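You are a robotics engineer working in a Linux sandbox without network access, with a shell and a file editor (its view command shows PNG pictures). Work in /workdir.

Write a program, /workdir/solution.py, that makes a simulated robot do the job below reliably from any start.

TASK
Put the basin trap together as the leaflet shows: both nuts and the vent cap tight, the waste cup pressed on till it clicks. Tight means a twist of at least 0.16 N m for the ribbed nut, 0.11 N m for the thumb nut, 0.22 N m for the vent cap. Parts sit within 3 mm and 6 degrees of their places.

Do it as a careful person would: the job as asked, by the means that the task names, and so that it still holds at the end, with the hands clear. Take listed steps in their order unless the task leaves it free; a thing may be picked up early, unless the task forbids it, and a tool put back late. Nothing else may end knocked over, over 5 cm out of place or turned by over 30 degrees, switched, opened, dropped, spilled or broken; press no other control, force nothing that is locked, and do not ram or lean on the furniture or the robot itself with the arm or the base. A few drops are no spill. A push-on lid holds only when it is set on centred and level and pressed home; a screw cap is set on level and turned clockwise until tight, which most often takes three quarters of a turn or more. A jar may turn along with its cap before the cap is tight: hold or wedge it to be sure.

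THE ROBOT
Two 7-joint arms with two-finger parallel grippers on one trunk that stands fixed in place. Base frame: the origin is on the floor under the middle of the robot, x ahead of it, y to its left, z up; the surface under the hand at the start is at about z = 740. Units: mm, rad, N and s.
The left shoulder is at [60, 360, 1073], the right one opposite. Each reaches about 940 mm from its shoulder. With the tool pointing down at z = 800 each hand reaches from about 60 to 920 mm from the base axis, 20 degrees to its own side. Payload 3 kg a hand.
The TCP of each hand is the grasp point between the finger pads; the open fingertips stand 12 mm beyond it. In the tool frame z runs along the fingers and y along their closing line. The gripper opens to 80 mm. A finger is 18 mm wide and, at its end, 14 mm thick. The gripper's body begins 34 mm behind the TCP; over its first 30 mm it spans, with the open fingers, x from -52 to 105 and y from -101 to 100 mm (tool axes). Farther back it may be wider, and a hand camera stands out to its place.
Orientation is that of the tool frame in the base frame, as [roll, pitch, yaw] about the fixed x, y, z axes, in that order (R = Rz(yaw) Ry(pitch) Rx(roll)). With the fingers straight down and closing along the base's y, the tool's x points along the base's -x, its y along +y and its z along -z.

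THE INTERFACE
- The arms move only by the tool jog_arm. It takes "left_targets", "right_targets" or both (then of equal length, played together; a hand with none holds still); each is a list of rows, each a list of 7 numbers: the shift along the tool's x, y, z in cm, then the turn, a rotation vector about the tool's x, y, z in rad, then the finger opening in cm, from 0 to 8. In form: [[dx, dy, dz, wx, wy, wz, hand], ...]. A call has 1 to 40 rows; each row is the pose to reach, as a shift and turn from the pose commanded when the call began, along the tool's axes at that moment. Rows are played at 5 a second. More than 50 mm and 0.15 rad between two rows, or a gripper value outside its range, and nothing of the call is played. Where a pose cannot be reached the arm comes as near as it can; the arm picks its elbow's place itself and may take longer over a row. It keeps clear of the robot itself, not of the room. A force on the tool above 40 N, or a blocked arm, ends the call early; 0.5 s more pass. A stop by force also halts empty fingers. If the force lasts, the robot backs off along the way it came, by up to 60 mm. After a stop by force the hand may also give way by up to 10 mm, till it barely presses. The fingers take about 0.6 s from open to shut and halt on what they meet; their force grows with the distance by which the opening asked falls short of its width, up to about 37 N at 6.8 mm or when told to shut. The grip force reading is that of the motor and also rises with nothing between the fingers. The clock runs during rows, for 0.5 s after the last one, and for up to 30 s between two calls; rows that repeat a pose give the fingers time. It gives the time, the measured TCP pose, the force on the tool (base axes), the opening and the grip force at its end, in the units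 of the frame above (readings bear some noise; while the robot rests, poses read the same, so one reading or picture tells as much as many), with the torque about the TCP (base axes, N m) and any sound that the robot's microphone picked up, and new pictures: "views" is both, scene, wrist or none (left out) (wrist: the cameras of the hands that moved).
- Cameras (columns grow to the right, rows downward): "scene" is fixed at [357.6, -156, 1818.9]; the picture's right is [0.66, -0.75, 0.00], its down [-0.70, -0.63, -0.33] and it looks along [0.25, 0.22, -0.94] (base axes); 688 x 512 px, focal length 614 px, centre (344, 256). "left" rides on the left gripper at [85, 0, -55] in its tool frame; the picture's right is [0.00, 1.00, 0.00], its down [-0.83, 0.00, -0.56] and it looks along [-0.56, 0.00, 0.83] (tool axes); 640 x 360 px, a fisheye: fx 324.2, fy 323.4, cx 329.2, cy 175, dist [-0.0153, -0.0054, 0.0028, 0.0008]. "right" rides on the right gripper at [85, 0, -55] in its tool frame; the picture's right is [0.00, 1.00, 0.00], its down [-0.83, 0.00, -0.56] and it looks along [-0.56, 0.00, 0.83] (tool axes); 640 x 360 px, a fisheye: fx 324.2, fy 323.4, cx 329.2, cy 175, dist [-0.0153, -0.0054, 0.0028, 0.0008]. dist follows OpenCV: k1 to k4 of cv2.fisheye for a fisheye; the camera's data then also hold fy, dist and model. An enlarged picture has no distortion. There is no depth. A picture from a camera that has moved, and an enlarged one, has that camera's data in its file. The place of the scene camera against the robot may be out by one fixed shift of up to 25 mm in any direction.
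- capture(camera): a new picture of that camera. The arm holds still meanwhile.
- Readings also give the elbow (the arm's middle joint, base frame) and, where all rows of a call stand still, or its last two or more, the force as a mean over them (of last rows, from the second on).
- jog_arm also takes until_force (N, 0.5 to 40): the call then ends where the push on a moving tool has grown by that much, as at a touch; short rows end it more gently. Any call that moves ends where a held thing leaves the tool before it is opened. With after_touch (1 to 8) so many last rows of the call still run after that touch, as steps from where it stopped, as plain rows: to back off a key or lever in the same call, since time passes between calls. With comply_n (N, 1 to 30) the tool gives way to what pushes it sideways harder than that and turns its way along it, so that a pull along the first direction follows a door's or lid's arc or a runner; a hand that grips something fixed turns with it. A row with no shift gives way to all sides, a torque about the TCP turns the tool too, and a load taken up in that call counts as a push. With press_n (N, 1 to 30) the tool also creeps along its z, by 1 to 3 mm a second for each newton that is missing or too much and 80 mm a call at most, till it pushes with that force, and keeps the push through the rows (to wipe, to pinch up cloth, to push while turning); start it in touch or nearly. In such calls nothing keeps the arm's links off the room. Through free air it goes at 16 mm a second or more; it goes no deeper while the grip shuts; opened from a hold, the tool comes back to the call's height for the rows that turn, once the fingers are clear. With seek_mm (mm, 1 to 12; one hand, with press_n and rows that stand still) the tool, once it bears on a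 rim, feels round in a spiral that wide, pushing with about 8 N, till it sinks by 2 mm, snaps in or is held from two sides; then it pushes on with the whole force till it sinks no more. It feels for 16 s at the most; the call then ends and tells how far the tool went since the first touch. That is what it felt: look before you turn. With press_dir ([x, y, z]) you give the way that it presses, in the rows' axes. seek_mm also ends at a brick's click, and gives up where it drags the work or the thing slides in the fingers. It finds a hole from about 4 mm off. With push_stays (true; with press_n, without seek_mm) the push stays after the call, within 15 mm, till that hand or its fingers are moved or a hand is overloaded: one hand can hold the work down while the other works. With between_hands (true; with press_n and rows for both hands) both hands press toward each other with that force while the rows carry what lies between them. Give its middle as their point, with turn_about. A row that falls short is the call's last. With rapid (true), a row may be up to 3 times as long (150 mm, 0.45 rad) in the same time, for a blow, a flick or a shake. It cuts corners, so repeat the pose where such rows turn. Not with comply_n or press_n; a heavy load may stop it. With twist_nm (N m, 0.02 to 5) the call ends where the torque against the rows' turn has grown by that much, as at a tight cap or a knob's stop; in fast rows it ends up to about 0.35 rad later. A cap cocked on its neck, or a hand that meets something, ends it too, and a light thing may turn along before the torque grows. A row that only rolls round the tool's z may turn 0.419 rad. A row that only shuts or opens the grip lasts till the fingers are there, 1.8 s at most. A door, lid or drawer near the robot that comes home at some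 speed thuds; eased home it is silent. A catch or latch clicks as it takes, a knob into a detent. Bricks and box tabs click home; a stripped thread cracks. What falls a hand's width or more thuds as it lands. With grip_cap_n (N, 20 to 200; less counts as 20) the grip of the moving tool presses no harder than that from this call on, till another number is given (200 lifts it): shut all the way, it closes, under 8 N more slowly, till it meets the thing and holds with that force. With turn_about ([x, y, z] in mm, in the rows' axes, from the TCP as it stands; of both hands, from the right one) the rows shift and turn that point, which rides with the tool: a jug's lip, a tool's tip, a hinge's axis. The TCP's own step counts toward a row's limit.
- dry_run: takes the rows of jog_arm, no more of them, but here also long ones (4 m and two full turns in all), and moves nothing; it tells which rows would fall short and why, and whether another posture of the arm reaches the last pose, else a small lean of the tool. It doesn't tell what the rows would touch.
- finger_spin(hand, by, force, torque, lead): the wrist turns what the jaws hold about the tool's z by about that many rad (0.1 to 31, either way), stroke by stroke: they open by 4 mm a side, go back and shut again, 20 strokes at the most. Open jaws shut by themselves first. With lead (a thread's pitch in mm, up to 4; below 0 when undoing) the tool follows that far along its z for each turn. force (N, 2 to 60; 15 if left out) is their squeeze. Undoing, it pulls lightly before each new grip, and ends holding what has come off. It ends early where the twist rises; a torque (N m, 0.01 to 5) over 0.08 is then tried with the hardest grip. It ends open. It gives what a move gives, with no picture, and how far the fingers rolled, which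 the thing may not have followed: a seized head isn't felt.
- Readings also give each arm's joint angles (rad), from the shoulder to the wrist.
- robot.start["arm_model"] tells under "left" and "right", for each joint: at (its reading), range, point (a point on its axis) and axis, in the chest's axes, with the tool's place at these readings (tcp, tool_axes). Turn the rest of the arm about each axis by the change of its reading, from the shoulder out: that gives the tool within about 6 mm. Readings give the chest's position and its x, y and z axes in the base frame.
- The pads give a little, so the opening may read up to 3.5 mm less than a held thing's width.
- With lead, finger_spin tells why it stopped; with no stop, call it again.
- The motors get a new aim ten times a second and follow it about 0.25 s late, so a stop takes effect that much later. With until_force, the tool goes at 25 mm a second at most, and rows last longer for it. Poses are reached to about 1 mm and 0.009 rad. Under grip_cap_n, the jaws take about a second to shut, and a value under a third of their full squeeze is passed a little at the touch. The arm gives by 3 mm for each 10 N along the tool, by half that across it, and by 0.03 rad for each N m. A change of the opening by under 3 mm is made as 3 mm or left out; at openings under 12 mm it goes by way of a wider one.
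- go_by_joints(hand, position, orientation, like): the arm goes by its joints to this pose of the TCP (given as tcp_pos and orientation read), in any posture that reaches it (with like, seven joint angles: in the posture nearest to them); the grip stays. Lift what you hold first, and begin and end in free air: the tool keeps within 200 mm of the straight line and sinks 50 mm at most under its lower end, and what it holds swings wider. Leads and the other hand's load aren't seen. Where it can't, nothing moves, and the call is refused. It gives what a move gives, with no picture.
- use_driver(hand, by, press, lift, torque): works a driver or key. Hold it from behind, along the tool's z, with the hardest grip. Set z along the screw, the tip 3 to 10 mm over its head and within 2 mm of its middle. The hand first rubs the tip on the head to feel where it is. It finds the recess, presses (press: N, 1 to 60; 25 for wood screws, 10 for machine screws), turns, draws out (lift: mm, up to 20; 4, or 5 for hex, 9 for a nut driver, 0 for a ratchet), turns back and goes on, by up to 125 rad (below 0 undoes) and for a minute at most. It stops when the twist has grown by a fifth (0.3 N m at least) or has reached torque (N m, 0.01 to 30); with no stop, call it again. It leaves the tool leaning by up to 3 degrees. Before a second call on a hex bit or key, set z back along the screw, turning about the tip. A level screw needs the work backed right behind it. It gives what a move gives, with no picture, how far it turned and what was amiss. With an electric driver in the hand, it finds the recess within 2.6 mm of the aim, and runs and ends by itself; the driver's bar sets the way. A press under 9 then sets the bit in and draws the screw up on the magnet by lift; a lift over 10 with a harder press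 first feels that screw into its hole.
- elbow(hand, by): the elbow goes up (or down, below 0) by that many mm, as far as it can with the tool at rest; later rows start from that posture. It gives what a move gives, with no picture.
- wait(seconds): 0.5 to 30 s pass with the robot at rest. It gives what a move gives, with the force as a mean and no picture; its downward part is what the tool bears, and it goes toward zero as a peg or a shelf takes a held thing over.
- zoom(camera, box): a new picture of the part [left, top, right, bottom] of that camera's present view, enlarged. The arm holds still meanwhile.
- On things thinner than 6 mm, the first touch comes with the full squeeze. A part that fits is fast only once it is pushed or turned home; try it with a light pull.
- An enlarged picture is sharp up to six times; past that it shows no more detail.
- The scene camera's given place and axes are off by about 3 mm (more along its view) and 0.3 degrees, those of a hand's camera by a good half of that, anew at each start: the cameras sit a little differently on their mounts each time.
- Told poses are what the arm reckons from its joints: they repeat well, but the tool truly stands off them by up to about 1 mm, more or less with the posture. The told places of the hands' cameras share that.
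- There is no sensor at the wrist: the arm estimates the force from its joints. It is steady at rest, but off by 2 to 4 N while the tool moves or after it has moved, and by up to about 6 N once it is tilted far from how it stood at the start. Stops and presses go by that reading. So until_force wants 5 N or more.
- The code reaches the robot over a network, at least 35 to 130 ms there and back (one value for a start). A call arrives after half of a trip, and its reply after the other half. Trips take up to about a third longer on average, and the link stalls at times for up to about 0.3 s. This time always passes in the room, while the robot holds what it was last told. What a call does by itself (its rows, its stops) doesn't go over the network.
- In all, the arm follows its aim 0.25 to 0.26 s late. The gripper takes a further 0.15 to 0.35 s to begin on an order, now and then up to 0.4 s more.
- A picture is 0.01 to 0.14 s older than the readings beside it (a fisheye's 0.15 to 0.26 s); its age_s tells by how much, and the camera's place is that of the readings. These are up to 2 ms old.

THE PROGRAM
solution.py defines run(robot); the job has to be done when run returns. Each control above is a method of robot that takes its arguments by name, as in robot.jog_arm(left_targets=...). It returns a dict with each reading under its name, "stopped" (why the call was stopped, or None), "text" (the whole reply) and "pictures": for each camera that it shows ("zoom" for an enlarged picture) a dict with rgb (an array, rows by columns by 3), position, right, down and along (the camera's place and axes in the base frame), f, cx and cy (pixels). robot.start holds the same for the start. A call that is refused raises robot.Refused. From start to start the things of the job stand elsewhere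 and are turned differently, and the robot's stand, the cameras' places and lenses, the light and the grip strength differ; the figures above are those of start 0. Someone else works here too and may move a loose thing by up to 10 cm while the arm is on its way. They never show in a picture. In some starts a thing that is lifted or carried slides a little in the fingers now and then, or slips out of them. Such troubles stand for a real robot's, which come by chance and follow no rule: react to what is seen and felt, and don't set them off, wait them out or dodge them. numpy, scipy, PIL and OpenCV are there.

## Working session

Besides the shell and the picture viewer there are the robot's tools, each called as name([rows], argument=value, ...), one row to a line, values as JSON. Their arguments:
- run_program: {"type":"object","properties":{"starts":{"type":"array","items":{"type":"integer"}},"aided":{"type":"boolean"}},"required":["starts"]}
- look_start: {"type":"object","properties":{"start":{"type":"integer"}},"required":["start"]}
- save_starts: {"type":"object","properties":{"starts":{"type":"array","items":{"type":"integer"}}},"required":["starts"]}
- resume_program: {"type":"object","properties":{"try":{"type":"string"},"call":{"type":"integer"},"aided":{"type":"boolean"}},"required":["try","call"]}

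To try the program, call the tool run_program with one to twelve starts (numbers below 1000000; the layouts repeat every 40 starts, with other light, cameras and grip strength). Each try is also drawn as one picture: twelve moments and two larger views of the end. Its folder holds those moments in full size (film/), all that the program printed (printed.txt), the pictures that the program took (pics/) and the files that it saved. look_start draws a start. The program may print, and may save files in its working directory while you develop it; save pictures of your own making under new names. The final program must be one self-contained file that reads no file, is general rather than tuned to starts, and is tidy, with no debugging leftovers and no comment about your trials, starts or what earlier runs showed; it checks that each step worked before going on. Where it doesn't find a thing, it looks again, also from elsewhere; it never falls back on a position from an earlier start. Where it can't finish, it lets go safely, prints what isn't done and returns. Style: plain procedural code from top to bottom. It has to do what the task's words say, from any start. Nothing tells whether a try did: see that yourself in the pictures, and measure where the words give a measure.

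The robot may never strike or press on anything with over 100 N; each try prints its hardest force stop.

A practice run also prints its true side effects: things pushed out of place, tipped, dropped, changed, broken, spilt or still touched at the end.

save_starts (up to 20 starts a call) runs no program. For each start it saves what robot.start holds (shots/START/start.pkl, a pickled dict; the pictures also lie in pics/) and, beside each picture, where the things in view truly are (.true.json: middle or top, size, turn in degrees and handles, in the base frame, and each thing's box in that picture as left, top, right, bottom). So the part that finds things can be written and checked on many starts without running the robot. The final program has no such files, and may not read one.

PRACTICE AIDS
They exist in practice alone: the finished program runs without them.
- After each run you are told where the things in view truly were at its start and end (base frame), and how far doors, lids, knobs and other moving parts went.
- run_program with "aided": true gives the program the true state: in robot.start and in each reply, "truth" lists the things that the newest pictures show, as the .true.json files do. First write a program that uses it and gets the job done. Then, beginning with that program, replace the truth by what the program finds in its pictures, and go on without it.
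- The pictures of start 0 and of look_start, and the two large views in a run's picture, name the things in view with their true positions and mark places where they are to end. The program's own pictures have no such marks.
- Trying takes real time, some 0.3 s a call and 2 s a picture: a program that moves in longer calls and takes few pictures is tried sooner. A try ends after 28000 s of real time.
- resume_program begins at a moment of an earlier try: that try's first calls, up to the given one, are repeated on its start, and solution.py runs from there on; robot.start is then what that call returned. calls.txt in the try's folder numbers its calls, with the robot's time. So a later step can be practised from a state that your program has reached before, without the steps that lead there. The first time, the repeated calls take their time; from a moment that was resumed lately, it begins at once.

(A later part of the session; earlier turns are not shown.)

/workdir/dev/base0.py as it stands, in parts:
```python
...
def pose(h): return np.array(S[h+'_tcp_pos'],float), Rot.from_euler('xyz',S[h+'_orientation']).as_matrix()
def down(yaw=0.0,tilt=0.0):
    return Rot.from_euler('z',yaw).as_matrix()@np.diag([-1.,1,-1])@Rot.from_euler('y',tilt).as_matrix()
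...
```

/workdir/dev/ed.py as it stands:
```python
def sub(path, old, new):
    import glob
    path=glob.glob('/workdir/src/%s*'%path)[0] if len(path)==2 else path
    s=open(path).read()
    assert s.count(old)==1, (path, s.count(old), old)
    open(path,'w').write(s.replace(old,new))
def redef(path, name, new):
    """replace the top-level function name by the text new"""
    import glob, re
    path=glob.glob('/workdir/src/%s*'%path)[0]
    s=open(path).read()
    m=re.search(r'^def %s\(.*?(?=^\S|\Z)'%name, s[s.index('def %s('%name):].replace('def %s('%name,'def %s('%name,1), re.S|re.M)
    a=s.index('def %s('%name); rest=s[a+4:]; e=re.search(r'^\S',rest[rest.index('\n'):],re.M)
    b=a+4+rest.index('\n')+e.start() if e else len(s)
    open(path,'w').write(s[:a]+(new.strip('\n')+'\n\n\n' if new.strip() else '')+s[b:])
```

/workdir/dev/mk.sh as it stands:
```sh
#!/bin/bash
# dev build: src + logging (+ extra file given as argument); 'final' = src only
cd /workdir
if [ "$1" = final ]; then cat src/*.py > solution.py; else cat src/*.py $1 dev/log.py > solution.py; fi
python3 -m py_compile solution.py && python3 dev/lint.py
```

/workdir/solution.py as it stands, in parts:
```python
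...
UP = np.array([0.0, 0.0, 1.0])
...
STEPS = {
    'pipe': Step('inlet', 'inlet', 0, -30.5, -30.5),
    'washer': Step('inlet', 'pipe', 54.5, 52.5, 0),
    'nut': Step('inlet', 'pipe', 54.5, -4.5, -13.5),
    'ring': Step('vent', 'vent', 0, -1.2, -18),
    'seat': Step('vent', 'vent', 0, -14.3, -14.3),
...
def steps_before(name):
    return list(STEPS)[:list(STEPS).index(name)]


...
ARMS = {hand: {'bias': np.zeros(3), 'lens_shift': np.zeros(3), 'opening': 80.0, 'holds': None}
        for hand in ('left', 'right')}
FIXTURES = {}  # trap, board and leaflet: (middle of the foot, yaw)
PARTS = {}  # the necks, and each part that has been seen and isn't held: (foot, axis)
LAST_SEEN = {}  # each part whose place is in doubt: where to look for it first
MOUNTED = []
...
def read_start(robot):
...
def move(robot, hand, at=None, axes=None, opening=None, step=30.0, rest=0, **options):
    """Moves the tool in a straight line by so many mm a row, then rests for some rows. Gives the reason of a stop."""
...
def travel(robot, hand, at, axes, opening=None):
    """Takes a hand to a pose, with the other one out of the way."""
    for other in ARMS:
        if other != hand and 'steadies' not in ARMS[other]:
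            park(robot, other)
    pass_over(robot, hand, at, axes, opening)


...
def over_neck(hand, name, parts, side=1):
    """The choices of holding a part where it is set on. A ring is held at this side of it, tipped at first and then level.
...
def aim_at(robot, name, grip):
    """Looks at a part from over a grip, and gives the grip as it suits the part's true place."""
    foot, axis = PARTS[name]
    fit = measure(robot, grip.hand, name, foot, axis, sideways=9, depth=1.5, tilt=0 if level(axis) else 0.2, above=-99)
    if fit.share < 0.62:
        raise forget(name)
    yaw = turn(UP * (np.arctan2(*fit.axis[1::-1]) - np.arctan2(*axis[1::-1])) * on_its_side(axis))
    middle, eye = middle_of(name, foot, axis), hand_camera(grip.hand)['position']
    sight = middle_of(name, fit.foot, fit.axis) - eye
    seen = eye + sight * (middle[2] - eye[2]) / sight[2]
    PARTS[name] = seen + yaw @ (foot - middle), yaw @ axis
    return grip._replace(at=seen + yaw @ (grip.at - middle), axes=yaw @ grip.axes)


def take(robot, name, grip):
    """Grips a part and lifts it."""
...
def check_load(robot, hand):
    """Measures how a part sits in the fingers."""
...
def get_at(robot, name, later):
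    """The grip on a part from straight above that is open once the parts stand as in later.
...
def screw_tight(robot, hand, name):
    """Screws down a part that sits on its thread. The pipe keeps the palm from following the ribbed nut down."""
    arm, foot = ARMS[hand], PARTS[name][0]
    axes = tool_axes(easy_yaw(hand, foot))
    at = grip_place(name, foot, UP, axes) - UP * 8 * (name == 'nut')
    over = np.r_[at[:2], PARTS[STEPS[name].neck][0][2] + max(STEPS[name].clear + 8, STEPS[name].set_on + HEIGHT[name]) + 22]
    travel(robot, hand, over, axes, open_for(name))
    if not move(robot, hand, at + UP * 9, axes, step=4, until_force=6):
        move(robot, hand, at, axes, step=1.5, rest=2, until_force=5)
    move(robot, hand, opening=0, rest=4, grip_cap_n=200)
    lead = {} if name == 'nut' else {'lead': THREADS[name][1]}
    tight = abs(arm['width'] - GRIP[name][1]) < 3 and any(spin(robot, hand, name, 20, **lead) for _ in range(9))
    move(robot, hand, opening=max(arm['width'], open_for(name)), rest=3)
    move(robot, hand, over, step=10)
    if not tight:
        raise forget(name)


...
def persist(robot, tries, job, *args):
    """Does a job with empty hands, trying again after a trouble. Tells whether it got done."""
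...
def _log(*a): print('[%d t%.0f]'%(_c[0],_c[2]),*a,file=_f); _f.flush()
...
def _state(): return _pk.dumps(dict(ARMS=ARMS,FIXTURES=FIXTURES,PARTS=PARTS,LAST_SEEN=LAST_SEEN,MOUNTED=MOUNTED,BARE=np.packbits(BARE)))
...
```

```bash
cd /workdir; cat > /tmp/e.py <<'E'
import sys; sys.path.insert(0,'dev')
from ed import *
sub('70',"sideways=9, depth=1.5, tilt=0 if","sideways=9, depth=4.5, tilt=0 if")
sub('80',"""    if not move(robot, hand, at + UP * 9, axes, step=4, until_force=6):
""","""    if not all(move(robot, hand, at + UP * 9, axes, step=4, until_force=6) for _ in range(3)):
""")
sub('80','''    """Screws down a part that sits on its thread. The pipe keeps the palm from following the ribbed nut down."""''',
'''    """Screws down a part that sits on its thread. The pipe keeps the palm from following the ribbed nut down.

    A stretched arm feels touches that aren't there, so it has three goes at getting down."""''')
E
python3 /tmp/e.py; cat > dev/x_slip.py <<'E'

# practice harness: every part is dropped once on its way to the trap
_slip=[False]; _rng=np.random.default_rng()
class _Dropper:
    def __init__(s,r): s.r=r; s.start=r.start; s.Refused=r.Refused
    def __getattr__(s,name): return getattr(s.r,name)
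    def jog_arm(s,**k):
        key=next(x for x in k if x.endswith('_targets')); rows=k[key]; arm=ARMS[key.split('_')[0]]
        if _slip[0] and arm['holds'] and len(rows)>=9:
            _slip[0]=False; n=int(_rng.integers(0,len(rows)-4))
            k[key]=[r if i<n else r[:6]+[min(8,arm['width']/10+1.6)] for i,r in enumerate(rows[:n+5])]
            reply=dict(s.r.jog_arm(**k)); reply['stopped']='the held thing left the tool'; _log('DROPPED',arm['holds']['name'],'row',n,'of',len(rows))
            return reply
        return s.r.jog_arm(**k)
def drop(robot,name):
    grip=get_at(robot,name,{}); take(robot,name,grip); _slip[0]=True; arm=ARMS[grip.hand]
    axes=max(over_neck(grip.hand,name,PARTS),key=lambda pose:pose.ease).axes
    try: travel(robot,grip.hand,PARTS[STEPS[name].neck][0]+UP*(STEPS[name].clear+40)-axes@arm['holds']['foot'],axes)
    finally: _slip[0]=False
def recover(robot,name):
    open('state_%d.pkl'%_c[0],'wb').write(_state())
    grip=get_at(robot,name,{}); take(robot,name,grip); hand=grip.hand; arm=ARMS[hand]
    move(robot,hand,arm['at']+UP*40,rest=3); check_load(robot,hand)
def run(robot):
    robot=_Dropper(robot); read_start(robot)
    if persist(robot,3,survey) and all(persist(robot,3,calibrate,hand) for hand in ARMS) and persist(robot,3,measure_necks):
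        for name in STEPS:
            if name not in LAST_SEEN: persist(robot,3,make_handy,name)
        for name in STEPS:
            if name not in SKIP_DROP:
                persist(robot,1,drop,name)
                if name not in LAST_SEEN: _log('NOT DROPPED',name)
            whole=all(n in MOUNTED for n in steps_before(name))
            ok=persist(robot,4,mount,name) if whole else name in SKIP_DROP or persist(robot,3,recover,name)
            t=_T.get(name,(0,{}))
            _log('RESULT',name,ok,'mount' if whole else 'recover','truth@',t[0],t[1].get('centre'),t[1].get('tilt'),'trap',FIXTURES['trap'][0].round())
    for hand in ARMS: persist(robot,2,park,hand)
SKIP_DROP=()
E
dev/mk.sh dev/x_slip.py
```

```text
unused: []
longest line 151
```

run_program(starts=[400,401,402,404,405,406,407,408,411,413,414,417], aided=true)

```text
start 400: the program ran to its end; ended at 2267 s after 878 calls; force stops 1, the hardest at 40 N; side effects: trap poppet on the floor; picture: runs/053_start400/film.png
truly, at the start (base frame, mm): inlet pipe middle [583.0, 31.0, 782.0], turned -175.0 degrees; blue washer middle [606.0, 263.0, 761.0], turned -116.0 degrees; red ring middle [710.0, 480.0, 759.0], turned -116.0 degrees; valve seat middle [567.0, -47.0, 752.0], turned -84.0 degrees; valve float middle [631.0, 144.0, 756.0], turned -103.0 degrees; black gasket middle [640.0, 334.0, 760.0], turned -116.0 degrees; strainer middle [677.0, 411.0, 762.0], turned -116.0 degrees; drain cover middle [554.0, -300.0, 751.0], turned 44.0 degrees; ribbed nut middle [510.0, 86.0, 753.0], turned -22.0 degrees; vent cap middle [493.0, -217.0, 761.0], turned -15.0 degrees; waste cup middle [807.0, 482.0, 774.0], turned 58.0 degrees; thumb nut middle [780.0, 20.0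, 746.0], turned 127.0 degrees; ribbed board middle [657.0, 370.0, 748.0], turned -116.0 degrees
truly, at the end (base frame, mm): inlet pipe middle [521.0, -11.0, 755.0], turned -68.0 degrees; blue washer middle [570.0, 49.0, 744.0], turned -79.0 degrees; red ring middle [507.0, 294.0, 750.0], turned 89.0 degrees; valve seat middle [539.0, -102.0, 752.0], turned 130.0 degrees; black gasket middle [580.0, 245.0, 743.0], turned -140.0 degrees; strainer middle [561.0, 416.0, 745.0], turned -145.0 degrees; drain cover middle [630.0, -131.0, 751.0], turned 91.0 degrees; ribbed nut middle [722.0, 256.0, 753.0], turned 31.0 degrees; vent cap middle [595.0, -227.0, 761.0], turned 129.0 degrees; waste cup middle [780.0, 348.0, 774.0], turned 50.0 degrees; thumb nut middle [539.0, 138.0, 746.0], turned -178.0 degrees; ribbed board middle [500.0, 371.0, 748.0], turned -110.0 degrees
Trouble: the inlet pipe slipped out of the fingers.
Trouble: the inlet pipe is not where it should be.
Trouble: the inlet pipe is not where it should be.
Trouble: the inlet pipe is not where it should be.
Trouble: the inlet pipe is not where it should be.
Trouble: the blue washer slipped out of the fingers.
Trouble: the ribbed nut slipped out of the fingers.
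Trouble: the red ring slipped out of the fingers.
Trouble: the red ring is not where it should be.
Trouble: the red ring is not where it should be.
Trouble: the red ring slipped out of the fingers.
Trouble: the valve seat slipped out of the fingers.
Trouble: the valve float slipped out of the fingers.
Trouble: the valve float is not where it should be.
Trouble: the valve float is not where it should be.
Trouble: the valve float is not to be seen.
Trouble: the vent cap slipped out of the fingers.
Trouble: the waste cup slipped out of the fingers.
Trouble: the black gasket slipped out of the fingers.
Trouble: no hand gets at the black gasket.
Trouble: no hand gets at the black gasket.
Trouble: no hand gets at the black gasket.
Trouble: the strainer is not where it should be.
Trouble: the strainer is not where it should be.
Trouble: the strainer is not where it should be.
Trouble: the strainer is not where it should be.
Trouble: the thumb nut slipped out of the fingers.
Trouble: the drain cover slipped out of the fingers.

start 401: the program ran to its end; ended at 1863 s after 704 calls; force stops 0; side effects: none; picture: runs/053_start401/film.png
truly, at the start (base frame, mm): inlet pipe middle [417.0, 343.0, 782.0], turned 98.0 degrees; blue washer middle [631.0, 79.0, 761.0], turned -91.0 degrees; red ring middle [635.0, 319.0, 759.0], turned -91.0 degrees; valve seat middle [688.0, -69.0, 752.0], turned 99.0 degrees; valve float middle [497.0, -141.0, 756.0], turned 135.0 degrees; black gasket middle [632.0, 157.0, 760.0], turned -91.0 degrees; strainer middle [634.0, 242.0, 762.0], turned -91.0 degrees; drain cover middle [624.0, -471.0, 751.0], turned 79.0 degrees; ribbed nut middle [740.0, 192.0, 753.0], turned 164.0 degrees; vent cap middle [426.0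, -263.0, 761.0], turned -51.0 degrees; waste cup middle [526.0, 279.0, 774.0], turned 92.0 degrees; thumb nut middle [472.0, -74.0, 746.0], turned 115.0 degrees; ribbed board middle [633.0, 197.0, 748.0], turned -91.0 degrees; leaflet middle [877.0, -193.0, 873.0], turned -81.0 degrees
truly, at the end (base frame, mm): 
Trouble: the inlet pipe slipped out of the fingers.
Trouble: the inlet pipe slipped out of the fingers.
Trouble: the blue washer slipped out of the fingers.
Trouble: the blue washer is not where it should be.
Trouble: the blue washer is not where it should be.
Trouble: the blue washer is not where it should be.
Trouble: the blue washer is not where it should be.
Trouble: the ribbed nut slipped out of the fingers.
Trouble: the ribbed nut slipped out of the fingers.
Trouble: the valve seat slipped out of the fingers.
Trouble: the valve float slipped out of the fingers.
Trouble: the vent cap slipped out of the fingers.
Trouble: the vent cap slipped out of the fingers.
Trouble: the waste cup slipped out of the fingers.
Trouble: the waste cup slipped out of the fingers.
Trouble: the black gasket slipped out of the fingers.
Trouble: the strainer slipped out of the fingers.
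Trouble: no hand gets at the strainer.
Trouble: no hand gets at the strainer.
Trouble: no hand gets at the strainer.
Trouble: the thumb nut slipped out of the fingers.
Trouble: the thumb nut is not to be seen.
Trouble: the thumb nut is not to be seen.
Trouble: the thumb nut is not to be seen.
Trouble: the drain cover slipped out of the fingers.

start 402: the program ran to its end; ended at 2572 s after 915 calls; force stops 0; side effects: trap waste on the floor; picture: runs/053_start402/film.png
truly, at the start (base frame, mm): inlet pipe middle [419.0, -5.0, 782.0], turned 52.0 degrees; blue washer middle [548.0, 205.0, 761.0], turned -99.0 degrees; red ring middle [586.0, 442.0, 759.0], turned -99.0 degrees; valve seat middle [636.0, -21.0, 752.0], turned 173.0 degrees; valve float middle [527.0, -193.0, 756.0], turned -159.0 degrees; black gasket middle [560.0, 282.0, 760.0], turned -99.0 degrees; strainer middle [574.0, 366.0, 762.0], turned -99.0 degrees; drain cover middle [471.0, -295.0, 751.0], turned 120.0 degrees; ribbed nut middle [440.0, 393.0, 753.0], turned 91.0 degrees; vent cap middle [483.0, -404.0, 761.0], turned 56.0 degrees; waste cup middle [433.0, 124.0, 774.0], turned 126.0 degrees; thumb nut middle [562.0, -423.0, 746.0], turned 103.0 degrees; ribbed board middle [567.0, 321.0, 748.0], turned -99.0 degrees; leaflet middle [787.0, 78.0, 873.0], turned -86.0 degrees
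truly, at the end (base frame, mm): inlet pipe middle [540.0, 15.0, 877.0], turned 107.0 degrees; red ring middle [541.0, -76.0, 870.0], turned -151.0 degrees; black gasket middle [390.0, 22.0, 743.0], turned -149.0 degrees; strainer middle [420.0, 141.0, 745.0], turned 115.0 degrees; drain cover middle [390.0, -100.0, 751.0], turned 150.0 degrees; ribbed nut middle [540.0, 15.0, 864.0], turned 25.0 degrees; vent cap middle [540.0, -75.0, 893.0], turned -37.0 degrees; waste cup middle [299.0, 348.0, 25.0], turned -138.0 degrees; thumb nut middle [429.0, -60.0, 746.0], turned 22.0 degrees; ribbed board middle [567.0, 321.0, 748.0], turned -99.0 degrees
Trouble: the inlet pipe slipped out of the fingers.
Trouble: the inlet pipe slipped out of the fingers.
Trouble: the blue washer slipped out of the fingers.
Trouble: the ribbed nut slipped out of the fingers.
Trouble: the red ring slipped out of the fingers.
Trouble: the valve seat slipped out of the fingers.
Trouble: the valve float slipped out of the fingers.
Trouble: the vent cap slipped out of the fingers.
Trouble: the vent cap slipped out of the fingers.
Trouble: the waste cup slipped out of the fingers.
Trouble: the waste cup is not to be seen.
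Trouble: the waste cup is not to be seen.
Trouble: the waste cup is not to be seen.
Trouble: the waste cup is not to be seen.
Trouble: the black gasket slipped out of the fingers.
Trouble: the strainer slipped out of the fingers.
Trouble: the waste cup is not where it should be.
Trouble: the thumb nut slipped out of the fingers.
Trouble: the thumb nut slipped out of the fingers.

start 404: the program ran to its end; ended at 3459 s after 1220 calls; force stops 0; side effects: none; picture: runs/053_start404/film.png
truly, at the start (base frame, mm): inlet pipe middle [706.0, 130.0, 782.0], turned -123.0 degrees; blue washer middle [740.0, 212.0, 761.0], turned -70.0 degrees; red ring middle [659.0, 438.0, 759.0], turned -70.0 degrees; valve seat middle [611.0, -194.0, 752.0], turned 180.0 degrees; valve float middle [558.0, -59.0, 756.0], turned 3.0 degrees; black gasket middle [714.0, 286.0, 760.0], turned -70.0 degrees; strainer middle [685.0, 366.0, 762.0], turned -70.0 degrees; drain cover middle [748.0, -412.0, 751.0], turned 162.0 degrees; ribbed nut middle [491.0, -75.0, 753.0], turned 37.0 degrees; vent cap middle [684.0, -222.0, 761.0], turned 8.0 degrees; waste cup middle [503.0, 132.0, 774.0], turned -60.0 degrees; thumb nut middle [612.0, -482.0, 746.0], turned -58.0 degrees; ribbed board middle [700.0, 323.0, 748.0], turned -70.0 degrees
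truly, at the end (base frame, mm): inlet pipe middle [690.0, 15.0, 877.0], turned -18.0 degrees; red ring middle [690.0, -74.0, 870.0], turned -124.0 degrees; black gasket middle [709.0, 184.0, 748.0], turned -75.0 degrees; strainer middle [687.0, 235.0, 751.0], turned -81.0 degrees; drain cover middle [829.0, -57.0, 767.0], turned -110.0 degrees; ribbed nut middle [690.0, 15.0, 864.0], turned 58.0 degrees; vent cap middle [690.0, -75.0, 893.0], turned 36.0 degrees; waste cup middle [690.0, 15.0, 934.0], turned -18.0 degrees; thumb nut middle [701.0, 22.0, 954.0], turned -104.0 degrees
Trouble: the inlet pipe slipped out of the fingers.
Trouble: the blue washer slipped out of the fingers.
Trouble: the ribbed nut slipped out of the fingers.
Trouble: the red ring slipped out of the fingers.
Trouble: the valve seat slipped out of the fingers.
Trouble: the valve float slipped out of the fingers.
Trouble: the vent cap slipped out of the fingers.
Trouble: the waste cup slipped out of the fingers.
Trouble: no hand gets at the waste cup.
Trouble: no hand gets at the waste cup.
Trouble: the black gasket slipped out of the fingers.
Trouble: the black gasket is not where it should be.
Trouble: the black gasket is not where it should be.
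Trouble: the black gasket is not where it should be.
Trouble: the black gasket is not where it should be.
Trouble: the strainer slipped out of the fingers.
Trouble: no hand gets at the strainer.
Trouble: no hand gets at the strainer.
Trouble: no hand gets at the strainer.
Trouble: the thumb nut slipped out of the fingers.
Trouble: the thumb nut is not to be seen.
Trouble: the thumb nut is not to be seen.
Trouble: the thumb nut is not to be seen.
Trouble: the drain cover slipped out of the fingers.
Trouble: the drain cover is not to be seen.
Trouble: the drain cover is not to be seen.
Trouble: the drain cover is not to be seen.

start 405: the program ran to its end; ended at 2314 s after 882 calls; force stops 0; side effects: trap pipe on the floor; trap hood on the floor; picture: runs/053_start405/film.png
truly, at the start (base frame, mm): inlet pipe middle [428.0, 331.0, 782.0], turned -29.0 degrees; blue washer middle [646.0, 294.0, 761.0], turned -103.0 degrees; red ring middle [700.0, 528.0, 759.0], turned -103.0 degrees; valve seat middle [523.0, -215.0, 752.0], turned -81.0 degrees; valve float middle [699.0, 91.0, 756.0], turned -38.0 degrees; black gasket middle [664.0, 370.0, 760.0], turned -103.0 degrees; strainer middle [683.0, 453.0, 762.0], turned -103.0 degrees; drain cover middle [539.0, -64.0, 751.0], turned 60.0 degrees; ribbed nut middle [515.0, 282.0, 753.0], turned -27.0 degrees; vent cap middle [484.0, 126.0, 761.0], turned 84.0 degrees; waste cup middle [641.0, 650.0, 774.0], turned 142.0 degrees; thumb nut middle [617.0, -255.0, 746.0], turned -89.0 degrees; leaflet middle [853.0, -5.0, 873.0], turned -84.0 degrees; ribbed board middle [673.0, 409.0, 748.0], turned -103.0 degrees
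truly, at the end (base frame, mm): blue washer middle [418.0, 201.0, 744.0], turned 115.0 degrees; red ring middle [419.0, 51.0, 742.0], turned -105.0 degrees; valve seat middle [449.0, -40.0, 752.0], turned 128.0 degrees; valve float middle [588.0, 71.0, 885.0], turned -83.0 degrees; black gasket middle [779.0, 290.0, 743.0], turned -85.0 degrees; strainer middle [569.0, 410.0, 745.0], turned -55.0 degrees; ribbed nut middle [478.0, 320.0, 753.0], turned -28.0 degrees; vent cap middle [449.0, -160.0, 761.0], turned 84.0 degrees; waste cup middle [449.0, 440.0, 774.0], turned 11.0 degrees; thumb nut middle [480.0, 141.0, 746.0], turned -34.0 degrees
Trouble: the inlet pipe slipped out of the fingers.
Trouble: the inlet pipe is not to be seen.
Trouble: the inlet pipe is not to be seen.
Trouble: the inlet pipe is not to be seen.
Trouble: the inlet pipe is not to be seen.
Trouble: the blue washer slipped out of the fingers.
Trouble: the ribbed nut slipped out of the fingers.
Trouble: the red ring slipped out of the fingers.
Trouble: the valve seat slipped out of the fingers.
Trouble: the valve float slipped out of the fingers.
Trouble: the valve float is not to be seen.
Trouble: the valve float is not to be seen.
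Trouble: the valve float is not to be seen.
Trouble: the vent cap slipped out of the fingers.
Trouble: the vent cap is not where it should be.
Trouble: the waste cup slipped out of the fingers.
Trouble: the inlet pipe is not where it should be.
Trouble: the black gasket slipped out of the fingers.
Trouble: the strainer slipped out of the fingers.
Trouble: the thumb nut slipped out of the fingers.
Trouble: the drain cover slipped out of the fingers.
Trouble: the drain cover is not to be seen.
Trouble: the drain cover is not to be seen.
Trouble: the drain cover is not to be seen.

start 406: the program ran to its end; ended at 2814 s after 1005 calls; force stops 1, the hardest at 40 N; side effects: none; picture: runs/053_start406/film.png
truly, at the start (base frame, mm): inlet pipe middle [502.0, 172.0, 782.0], turned 30.0 degrees; blue washer middle [709.0, 171.0, 761.0], turned -99.0 degrees; red ring middle [748.0, 408.0, 759.0], turned -99.0 degrees; valve seat middle [793.0, -298.0, 752.0], turned 85.0 degrees; valve float middle [593.0, -209.0, 756.0], turned 88.0 degrees; black gasket middle [722.0, 248.0, 760.0], turned -99.0 degrees; strainer middle [735.0, 332.0, 762.0], turned -99.0 degrees; drain cover middle [779.0, -95.0, 751.0], turned -153.0 degrees; ribbed nut middle [574.0, 251.0, 753.0], turned 45.0 degrees; vent cap middle [609.0, -139.0, 761.0], turned 1.0 degrees; waste cup middle [593.0, 445.0, 774.0], turned -40.0 degrees; thumb nut middle [461.0, -71.0, 746.0], turned -75.0 degrees; ribbed board middle [728.0, 288.0, 748.0], turned -99.0 degrees
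truly, at the end (base frame, mm): inlet pipe middle [640.0, 65.0, 877.0], turned 3.0 degrees; blue washer middle [677.0, 155.0, 749.0], turned -131.0 degrees; red ring middle [666.0, 25.0, 803.0], turned 163.0 degrees; valve seat middle [509.0, -159.0, 752.0], turned 67.0 degrees; valve float middle [767.0, 14.0, 748.0], turned 16.0 degrees; black gasket middle [638.0, 64.0, 861.0], turned -117.0 degrees; strainer middle [678.0, 266.0, 751.0], turned -105.0 degrees; drain cover middle [793.0, 112.0, 724.0], turned 101.0 degrees; ribbed nut middle [510.0, 202.0, 753.0], turned 48.0 degrees; vent cap middle [510.0, -9.0, 761.0], turned 55.0 degrees; waste cup middle [600.0, 231.0, 774.0], turned 13.0 degrees
Trouble: the inlet pipe slipped out of the fingers.
Trouble: the blue washer slipped out of the fingers.
Trouble: the blue washer is not where it should be.
Trouble: the blue washer is not where it should be.
Trouble: the blue washer is not where it should be.
Trouble: the blue washer is not where it should be.
Trouble: the ribbed nut slipped out of the fingers.
Trouble: the red ring slipped out of the fingers.
Trouble: the red ring is not to be seen.
Trouble: the red ring is not to be seen.
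Trouble: the red ring is not to be seen.
Trouble: the valve seat slipped out of the fingers.
Trouble: the valve seat is not where it should be.
Trouble: the valve float slipped out of the fingers.
Trouble: no hand gets at the valve float.
Trouble: no hand gets at the valve float.
Trouble: no hand gets at the valve float.
Trouble: the vent cap is not where it should be.
Trouble: the waste cup slipped out of the fingers.
Trouble: the black gasket slipped out of the fingers.
Trouble: the black gasket is not to be seen.
Trouble: the black gasket is not to be seen.
Trouble: the black gasket is not to be seen.
Trouble: the strainer slipped out of the fingers.
Trouble: no hand gets at the strainer.
Trouble: no hand gets at the strainer.
Trouble: no hand gets at the strainer.
Trouble: the thumb nut slipped out of the fingers.
Trouble: the thumb nut is not to be seen.
Trouble: no hand gets at the thumb nut.
Trouble: the thumb nut is not to be seen.
Trouble: the drain cover slipped out of the fingers.
Trouble: the drain cover is not to be seen.
Trouble: the drain cover is not to be seen.
Trouble: the drain cover is not to be seen.

start 407: the program ran to its end; ended at 439 s after 179 calls; force stops 0; side effects: trap pipe on the floor; picture: runs/053_start407/film.png
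truly, at the start (base frame, mm): inlet pipe middle [584.0, 250.0, 782.0], turned -10.0 degrees; blue washer middle [555.0, -51.0, 761.0], turned -102.0 degrees; red ring middle [604.0, 184.0, 759.0], turned -102.0 degrees; valve seat middle [530.0, -398.0, 752.0], turned 51.0 degrees; valve float middle [466.0, -539.0, 756.0], turned 21.0 degrees; black gasket middle [571.0, 25.0, 760.0], turned -102.0 degrees; strainer middle [588.0, 109.0, 762.0], turned -102.0 degrees; drain cover middle [408.0, -382.0, 751.0], turned 51.0 degrees; ribbed nut middle [431.0, 13.0, 753.0], turned -4.0 degrees; vent cap middle [643.0, -345.0, 761.0], turned -32.0 degrees; waste cup middle [383.0, 123.0, 774.0], turned 1.0 degrees; thumb nut middle [362.0, -231.0, 746.0], turned -85.0 degrees; ribbed board middle [579.0, 65.0, 748.0], turned -102.0 degrees; leaflet middle [829.0, -328.0, 873.0], turned -99.0 degrees
truly, at the end (base frame, mm): blue washer middle [555.0, -51.0, 761.0], turned -102.0 degrees; red ring middle [604.0, 184.0, 759.0], turned -102.0 degrees; valve seat middle [472.0, -412.0, 752.0], turned 52.0 degrees; valve float middle [466.0, -539.0, 756.0], turned 21.0 degrees; black gasket middle [571.0, 25.0, 760.0], turned -102.0 degrees; strainer middle [588.0, 109.0, 762.0], turned -102.0 degrees; drain cover middle [408.0, -382.0, 751.0], turned 51.0 degrees; ribbed nut middle [431.0, 13.0, 753.0], turned -4.0 degrees; vent cap middle [643.0, -345.0, 761.0], turned -32.0 degrees; waste cup middle [383.0, 123.0, 774.0], turned 1.0 degrees; thumb nut middle [362.0, -231.0, 746.0], turned -85.0 degrees
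each.
Trouble: the left hand did not get through: out of reach.
Trouble: the left hand did not get through: out of reach.
Trouble: the left hand did not get through: out of reach.
Trouble: the left hand did not get through: out of reach.
Trouble: the left hand did not get through: out of reach.
Trouble: the left hand did not get through: out of reach.
Trouble: the left hand did not get through: out of reach.
Trouble: the left hand did not get through: out of reach.
Trouble: the left hand did not get through: out of reach.
Trouble: the left hand did not get through: out of reach.
Trouble: the left hand did not get through: out of reach.
Trouble: the left hand did not get through: out of reach.
Trouble: the left hand did not get through: out of reach.
Trouble: the left hand did not get through: out of reach.
Trouble: the left hand did not get through: out of reach.
Trouble: the left hand did not get through: out of reach.
Trouble: the left hand did not get through: out of reach.
Trouble: the left hand did not get through: out of reach.
Trouble: the left hand did not get through: out of reach.
Trouble: the left hand did not get through: out of reach.
Trouble: the left hand did not get through: out of reach.
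Trouble: the left hand did not get through: out of reach.
Trouble: the left hand did not get through: out of reach.
Trouble: the left hand did not get through: out of reach.
Trouble: the left hand did not get through: out of reach.
Trouble: the left hand did not get through: out of reach.
Trouble: the left hand did not get through: out of reach.
Trouble: the left hand did not get through: out of reach.
Trouble: the left hand did not get through: out of reach.
Trouble: the left hand did not get through: out of reach.
Trouble: the left hand did not get through: out of reach.
Trouble: the left hand did not get through: out of reach.
Trouble: the left hand did not get through: out of reach.
Trouble: the left hand did not get through: out of reach.
Trouble: the left hand did not get through: out of reach.
Trouble: the left hand did not get through: out of reach.
Trouble: the left hand did not get through: out of reach.
Trouble: the left hand did not get through: out of reach.
Trouble: the left hand did not get through: out of reach.
Trouble: the left hand did not get through: out of reach.
Trouble: the left hand did not get through: out of reach.
Trouble: the left hand did not get through: out of reach.
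Trouble: the left hand did not get through: out of reach.

start 408: the program ran to its end; ended at 2143 s after 801 calls; force stops 0; side effects: trap vent cap on the floor; picture: runs/053_start408/film.png
truly, at the start (base frame, mm): inlet pipe middle [588.0, 406.0, 782.0], turned 39.0 degrees; blue washer middle [716.0, 156.0, 761.0], turned -108.0 degrees; red ring middle [791.0, 384.0, 759.0], turned -108.0 degrees; valve seat middle [826.0, -232.0, 752.0], turned -39.0 degrees; valve float middle [836.0, -119.0, 756.0], turned 28.0 degrees; black gasket middle [740.0, 230.0, 760.0], turned -108.0 degrees; strainer middle [767.0, 311.0, 762.0], turned -108.0 degrees; drain cover middle [666.0, -409.0, 751.0], turned 4.0 degrees; ribbed nut middle [620.0, 167.0, 753.0], turned 85.0 degrees; vent cap middle [645.0, -269.0, 761.0], turned -11.0 degrees; waste cup middle [851.0, 483.0, 774.0], turned 48.0 degrees; thumb nut middle [612.0, -175.0, 746.0], turned 123.0 degrees; ribbed board middle [753.0, 268.0, 748.0], turned -108.0 degrees
truly, at the end (base frame, mm): inlet pipe middle [690.0, 14.0, 877.0], turned -6.0 degrees; red ring middle [690.0, -76.0, 870.0], turned -66.0 degrees; valve seat middle [690.0, -75.0, 883.0], turned 17.0 degrees; valve float middle [690.0, -75.0, 891.0], turned -27.0 degrees; black gasket middle [570.0, 141.0, 743.0], turned 122.0 degrees; strainer middle [599.0, 259.0, 745.0], turned -115.0 degrees; drain cover middle [540.0, -102.0, 751.0], turned 39.0 degrees; ribbed nut middle [690.0, 15.0, 864.0], turned -163.0 degrees; vent cap middle [250.0, -155.0, 23.0], turned 71.0 degrees; waste cup middle [540.0, 19.0, 774.0], turned 37.0 degrees; thumb nut middle [70.0, -163.0, 52.0], turned 146.0 degrees
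Trouble: the inlet neck is not where it seemed to be.
Trouble: the inlet pipe slipped out of the fingers.
Trouble: the blue washer slipped out of the fingers.
Trouble: the ribbed nut slipped out of the fingers.
Trouble: the red ring slipped out of the fingers.
Trouble: the valve seat slipped out of the fingers.
Trouble: the valve float slipped out of the fingers.
Trouble: the vent cap slipped out of the fingers.
Trouble: the vent cap is not to be seen.
Trouble: the vent cap is not to be seen.
Trouble: the vent cap is not to be seen.
Trouble: the vent cap is not to be seen.
Trouble: the waste cup slipped out of the fingers.
Trouble: the black gasket slipped out of the fingers.
Trouble: the strainer slipped out of the fingers.
Trouble: the thumb nut slipped out of the fingers.
Trouble: the thumb nut is not to be seen.
Trouble: the thumb nut is not to be seen.
Trouble: the thumb nut is not to be seen.
Trouble: the drain cover slipped out of the fingers.

start 411: the program ran to its end; ended at 2342 s after 850 calls; force stops 1, the hardest at 40 N; side effects: trap washer is still touched; picture: runs/053_start411/film.png
truly, at the start (base frame, mm): inlet pipe middle [477.0, 97.0, 782.0], turned 162.0 degrees; blue washer middle [642.0, 287.0, 761.0], turned -81.0 degrees; red ring middle [605.0, 525.0, 759.0], turned -81.0 degrees; valve seat middle [586.0, -154.0, 752.0], turned -58.0 degrees; valve float middle [475.0, -352.0, 756.0], turned -26.0 degrees; black gasket middle [630.0, 364.0, 760.0], turned -81.0 degrees; strainer middle [617.0, 448.0, 762.0], turned -81.0 degrees; drain cover middle [420.0, -106.0, 751.0], turned -7.0 degrees; ribbed nut middle [817.0, 461.0, 753.0], turned 84.0 degrees; vent cap middle [538.0, -76.0, 761.0], turned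 -173.0 degrees; waste cup middle [469.0, 467.0, 774.0], turned -5.0 degrees; thumb nut middle [526.0, -230.0, 746.0], turned 77.0 degrees; ribbed board middle [624.0, 404.0, 748.0], turned -81.0 degrees; leaflet middle [837.0, -59.0, 873.0], turned -92.0 degrees
truly, at the end (base frame, mm): inlet pipe middle [590.0, 115.0, 878.0], turned 103.0 degrees; blue washer middle [114.0, 481.0, 744.0], turned 163.0 degrees; red ring middle [477.0, 262.0, 742.0], turned -132.0 degrees; valve seat middle [540.0, -130.0, 752.0], turned 88.0 degrees; valve float middle [580.0, -50.0, 756.0], turned -4.0 degrees; black gasket middle [779.0, 260.0, 743.0], turned -133.0 degrees; strainer middle [630.0, -130.0, 745.0], turned 47.0 degrees; drain cover middle [539.0, 452.0, 727.0], turned -9.0 degrees; ribbed nut middle [450.0, 140.0, 753.0], turned 7.0 degrees; vent cap middle [449.0, 20.0, 761.0], turned -36.0 degrees; waste cup middle [449.0, 378.0, 774.0], turned -15.0 degrees; thumb nut middle [544.0, -136.0, 769.0], turned 84.0 degrees
Trouble: the inlet pipe slipped out of the fingers.
Trouble: the blue washer slipped out of the fingers.
Trouble: the blue washer is not to be seen.
Trouble: the blue washer is not to be seen.
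Trouble: the blue washer is not to be seen.
Trouble: the blue washer is not to be seen.
Trouble: the ribbed nut slipped out of the fingers.
Trouble: the red ring slipped out of the fingers.
Trouble: the valve seat slipped out of the fingers.
Trouble: the valve float slipped out of the fingers.
Trouble: no hand gets at the valve float.
Trouble: no hand gets at the valve float.
Trouble: no hand gets at the valve float.
Trouble: the vent cap slipped out of the fingers.
Trouble: the waste cup slipped out of the fingers.
Trouble: the black gasket slipped out of the fingers.
Trouble: the strainer slipped out of the fingers.
Trouble: the thumb nut slipped out of the fingers.
Trouble: the thumb nut is not to be seen.
Trouble: the thumb nut is not to be seen.
Trouble: the thumb nut is not to be seen.
Trouble: the drain cover slipped out of the fingers.
Trouble: the drain cover is not to be seen.
Trouble: the drain cover is not to be seen.
Trouble: the drain cover is not to be seen.

start 413: the program ran to its end; ended at 2627 s after 960 calls; force stops 0; side effects: trap poppet on the floor; picture: runs/053_start413/film.png
truly, at the start (base frame, mm): inlet pipe middle [586.0, 279.0, 782.0], turned 83.0 degrees; blue washer middle [812.0, 137.0, 761.0], turned -65.0 degrees; red ring middle [712.0, 356.0, 759.0], turned -65.0 degrees; valve seat middle [589.0, -119.0, 752.0], turned -178.0 degrees; valve float middle [599.0, -440.0, 756.0], turned -163.0 degrees; black gasket middle [779.0, 208.0, 760.0], turned -65.0 degrees; strainer middle [744.0, 286.0, 762.0], turned -65.0 degrees; drain cover middle [661.0, -335.0, 751.0], turned 113.0 degrees; ribbed nut middle [608.0, 8.0, 753.0], turned -63.0 degrees; vent cap middle [792.0, -250.0, 761.0], turned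 -106.0 degrees; waste cup middle [606.0, 417.0, 774.0], turned -147.0 degrees; thumb nut middle [698.0, -183.0, 746.0], turned -144.0 degrees
truly, at the end (base frame, mm): 
Trouble: the inlet pipe slipped out of the fingers.
Trouble: the blue washer slipped out of the fingers.
Trouble: the blue washer is not where it should be.
Trouble: the ribbed nut slipped out of the fingers.
Trouble: the red ring slipped out of the fingers.
Trouble: the valve seat slipped out of the fingers.
Trouble: the valve float slipped out of the fingers.
Trouble: the valve float is not to be seen.
Trouble: the valve float is not to be seen.
Trouble: the valve float is not to be seen.
Trouble: the valve float is not to be seen.
Trouble: the vent cap slipped out of the fingers.
Trouble: the waste cup slipped out of the fingers.
Trouble: the black gasket slipped out of the fingers.
Trouble: the black gasket is not where it should be.
Trouble: the black gasket is not where it should be.
Trouble: the black gasket is not where it should be.
Trouble: the strainer slipped out of the fingers.
Trouble: the strainer is not where it should be.
Trouble: the strainer is not where it should be.
Trouble: the strainer is not where it should be.
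Trouble: the thumb nut slipped out of the fingers.
Trouble: the thumb nut is not to be seen.
Trouble: the thumb nut is not to be seen.
Trouble: the thumb nut is not to be seen.
Trouble: the drain cover slipped out of the fingers.
Trouble: the drain cover is not where it should be.

start 414: the program ran to its end; ended at 3213 s after 1089 calls; force stops 0; side effects: trap thumb nut on the floor; trap hood on the floor; trap hood does not stay where it was left; picture: runs/053_start414/film.png
truly, at the start (base frame, mm): inlet pipe middle [783.0, 16.0, 782.0], turned -119.0 degrees; blue washer middle [622.0, 153.0, 761.0], turned -91.0 degrees; red ring middle [625.0, 393.0, 759.0], turned -91.0 degrees; valve seat middle [682.0, -226.0, 752.0], turned -90.0 degrees; valve float middle [594.0, -218.0, 756.0], turned 57.0 degrees; black gasket middle [623.0, 231.0, 760.0], turned -91.0 degrees; strainer middle [624.0, 316.0, 762.0], turned -91.0 degrees; drain cover middle [524.0, -252.0, 751.0], turned -128.0 degrees; ribbed nut middle [512.0, 49.0, 753.0], turned -116.0 degrees; vent cap middle [756.0, -110.0, 761.0], turned -157.0 degrees; waste cup middle [496.0, 187.0, 774.0], turned 40.0 degrees; thumb nut middle [511.0, -136.0, 746.0], turned 25.0 degrees; ribbed board middle [624.0, 271.0, 748.0], turned -91.0 degrees
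truly, at the end (base frame, mm): inlet pipe middle [640.0, 15.0, 877.0], turned 178.0 degrees; red ring middle [639.0, -76.0, 870.0], turned 34.0 degrees; black gasket middle [641.0, 14.0, 943.0], turned -109.0 degrees; strainer middle [640.0, 15.0, 952.0], turned -118.0 degrees; ribbed nut middle [640.0, 15.0, 864.0], turned -101.0 degrees; vent cap middle [640.0, -75.0, 893.0], turned -179.0 degrees; waste cup middle [640.0, 15.0, 934.0], turned -16.0 degrees
Trouble: the inlet pipe slipped out of the fingers.
Trouble: the blue washer slipped out of the fingers.
Trouble: the blue washer is not where it should be.
Trouble: the ribbed nut slipped out of the fingers.
Trouble: the red ring slipped out of the fingers.
Trouble: the valve seat slipped out of the fingers.
Trouble: the valve float slipped out of the fingers.
Trouble: the vent cap slipped out of the fingers.
Trouble: the vent cap is not to be seen.
Trouble: the vent cap is not to be seen.
Trouble: the waste cup slipped out of the fingers.
Trouble: the black gasket slipped out of the fingers.
Trouble: the strainer slipped out of the fingers.
Trouble: the thumb nut slipped out of the fingers.
Trouble: the thumb nut is not to be seen.
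Trouble: the thumb nut is not to be seen.
Trouble: the thumb nut is not to be seen.
Trouble: the thumb nut is not to be seen.
Trouble: the drain cover slipped out of the fingers.
Trouble: the drain cover is not to be seen.
Trouble: the drain cover is not to be seen.
Trouble: the drain cover is not to be seen.

start 417: the program ran to its end; ended at 1666 s after 629 calls; force stops 0; side effects: none; picture: runs/053_start417/film.png
truly, at the start (base frame, mm): inlet pipe middle [410.0, 467.0, 782.0], turned 15.0 degrees; blue washer middle [750.0, 165.0, 761.0], turned -88.0 degrees; red ring middle [742.0, 404.0, 759.0], turned -88.0 degrees; valve seat middle [662.0, -302.0, 752.0], turned -114.0 degrees; valve float middle [415.0, 73.0, 756.0], turned -162.0 degrees; black gasket middle [747.0, 242.0, 760.0], turned -88.0 degrees; strainer middle [744.0, 327.0, 762.0], turned -88.0 degrees; drain cover middle [495.0, -287.0, 751.0], turned -97.0 degrees; ribbed nut middle [453.0, 258.0, 753.0], turned 11.0 degrees; vent cap middle [419.0, -397.0, 761.0], turned 156.0 degrees; waste cup middle [596.0, 223.0, 774.0], turned 79.0 degrees; thumb nut middle [625.0, -226.0, 746.0], turned 91.0 degrees; ribbed board middle [746.0, 282.0, 748.0], turned -88.0 degrees; leaflet middle [842.0, -147.0, 873.0], turned -78.0 degrees
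truly, at the end (base frame, mm): 
Trouble: the inlet pipe slipped out of the fingers.
Trouble: the blue washer slipped out of the fingers.
Trouble: the ribbed nut slipped out of the fingers.
Trouble: the red ring slipped out of the fingers.
Trouble: no hand gets at the red ring.
Trouble: no hand gets at the red ring.
Trouble: no hand gets at the red ring.
Trouble: no hand gets at the red ring.
Trouble: the valve seat slipped out of the fingers.
Trouble: the valve float slipped out of the fingers.
Trouble: the valve float is not to be seen.
Trouble: the valve float is not to be seen.
Trouble: the valve float is not to be seen.
Trouble: the vent cap slipped out of the fingers.
Trouble: the waste cup slipped out of the fingers.
Trouble: the black gasket slipped out of the fingers.
Trouble: the strainer slipped out of the fingers.
Trouble: the thumb nut slipped out of the fingers.
Trouble: no hand gets at the thumb nut.
Trouble: no hand gets at the thumb nut.
Trouble: no hand gets at the thumb nut.
Trouble: the drain cover slipped out of the fingers.
```

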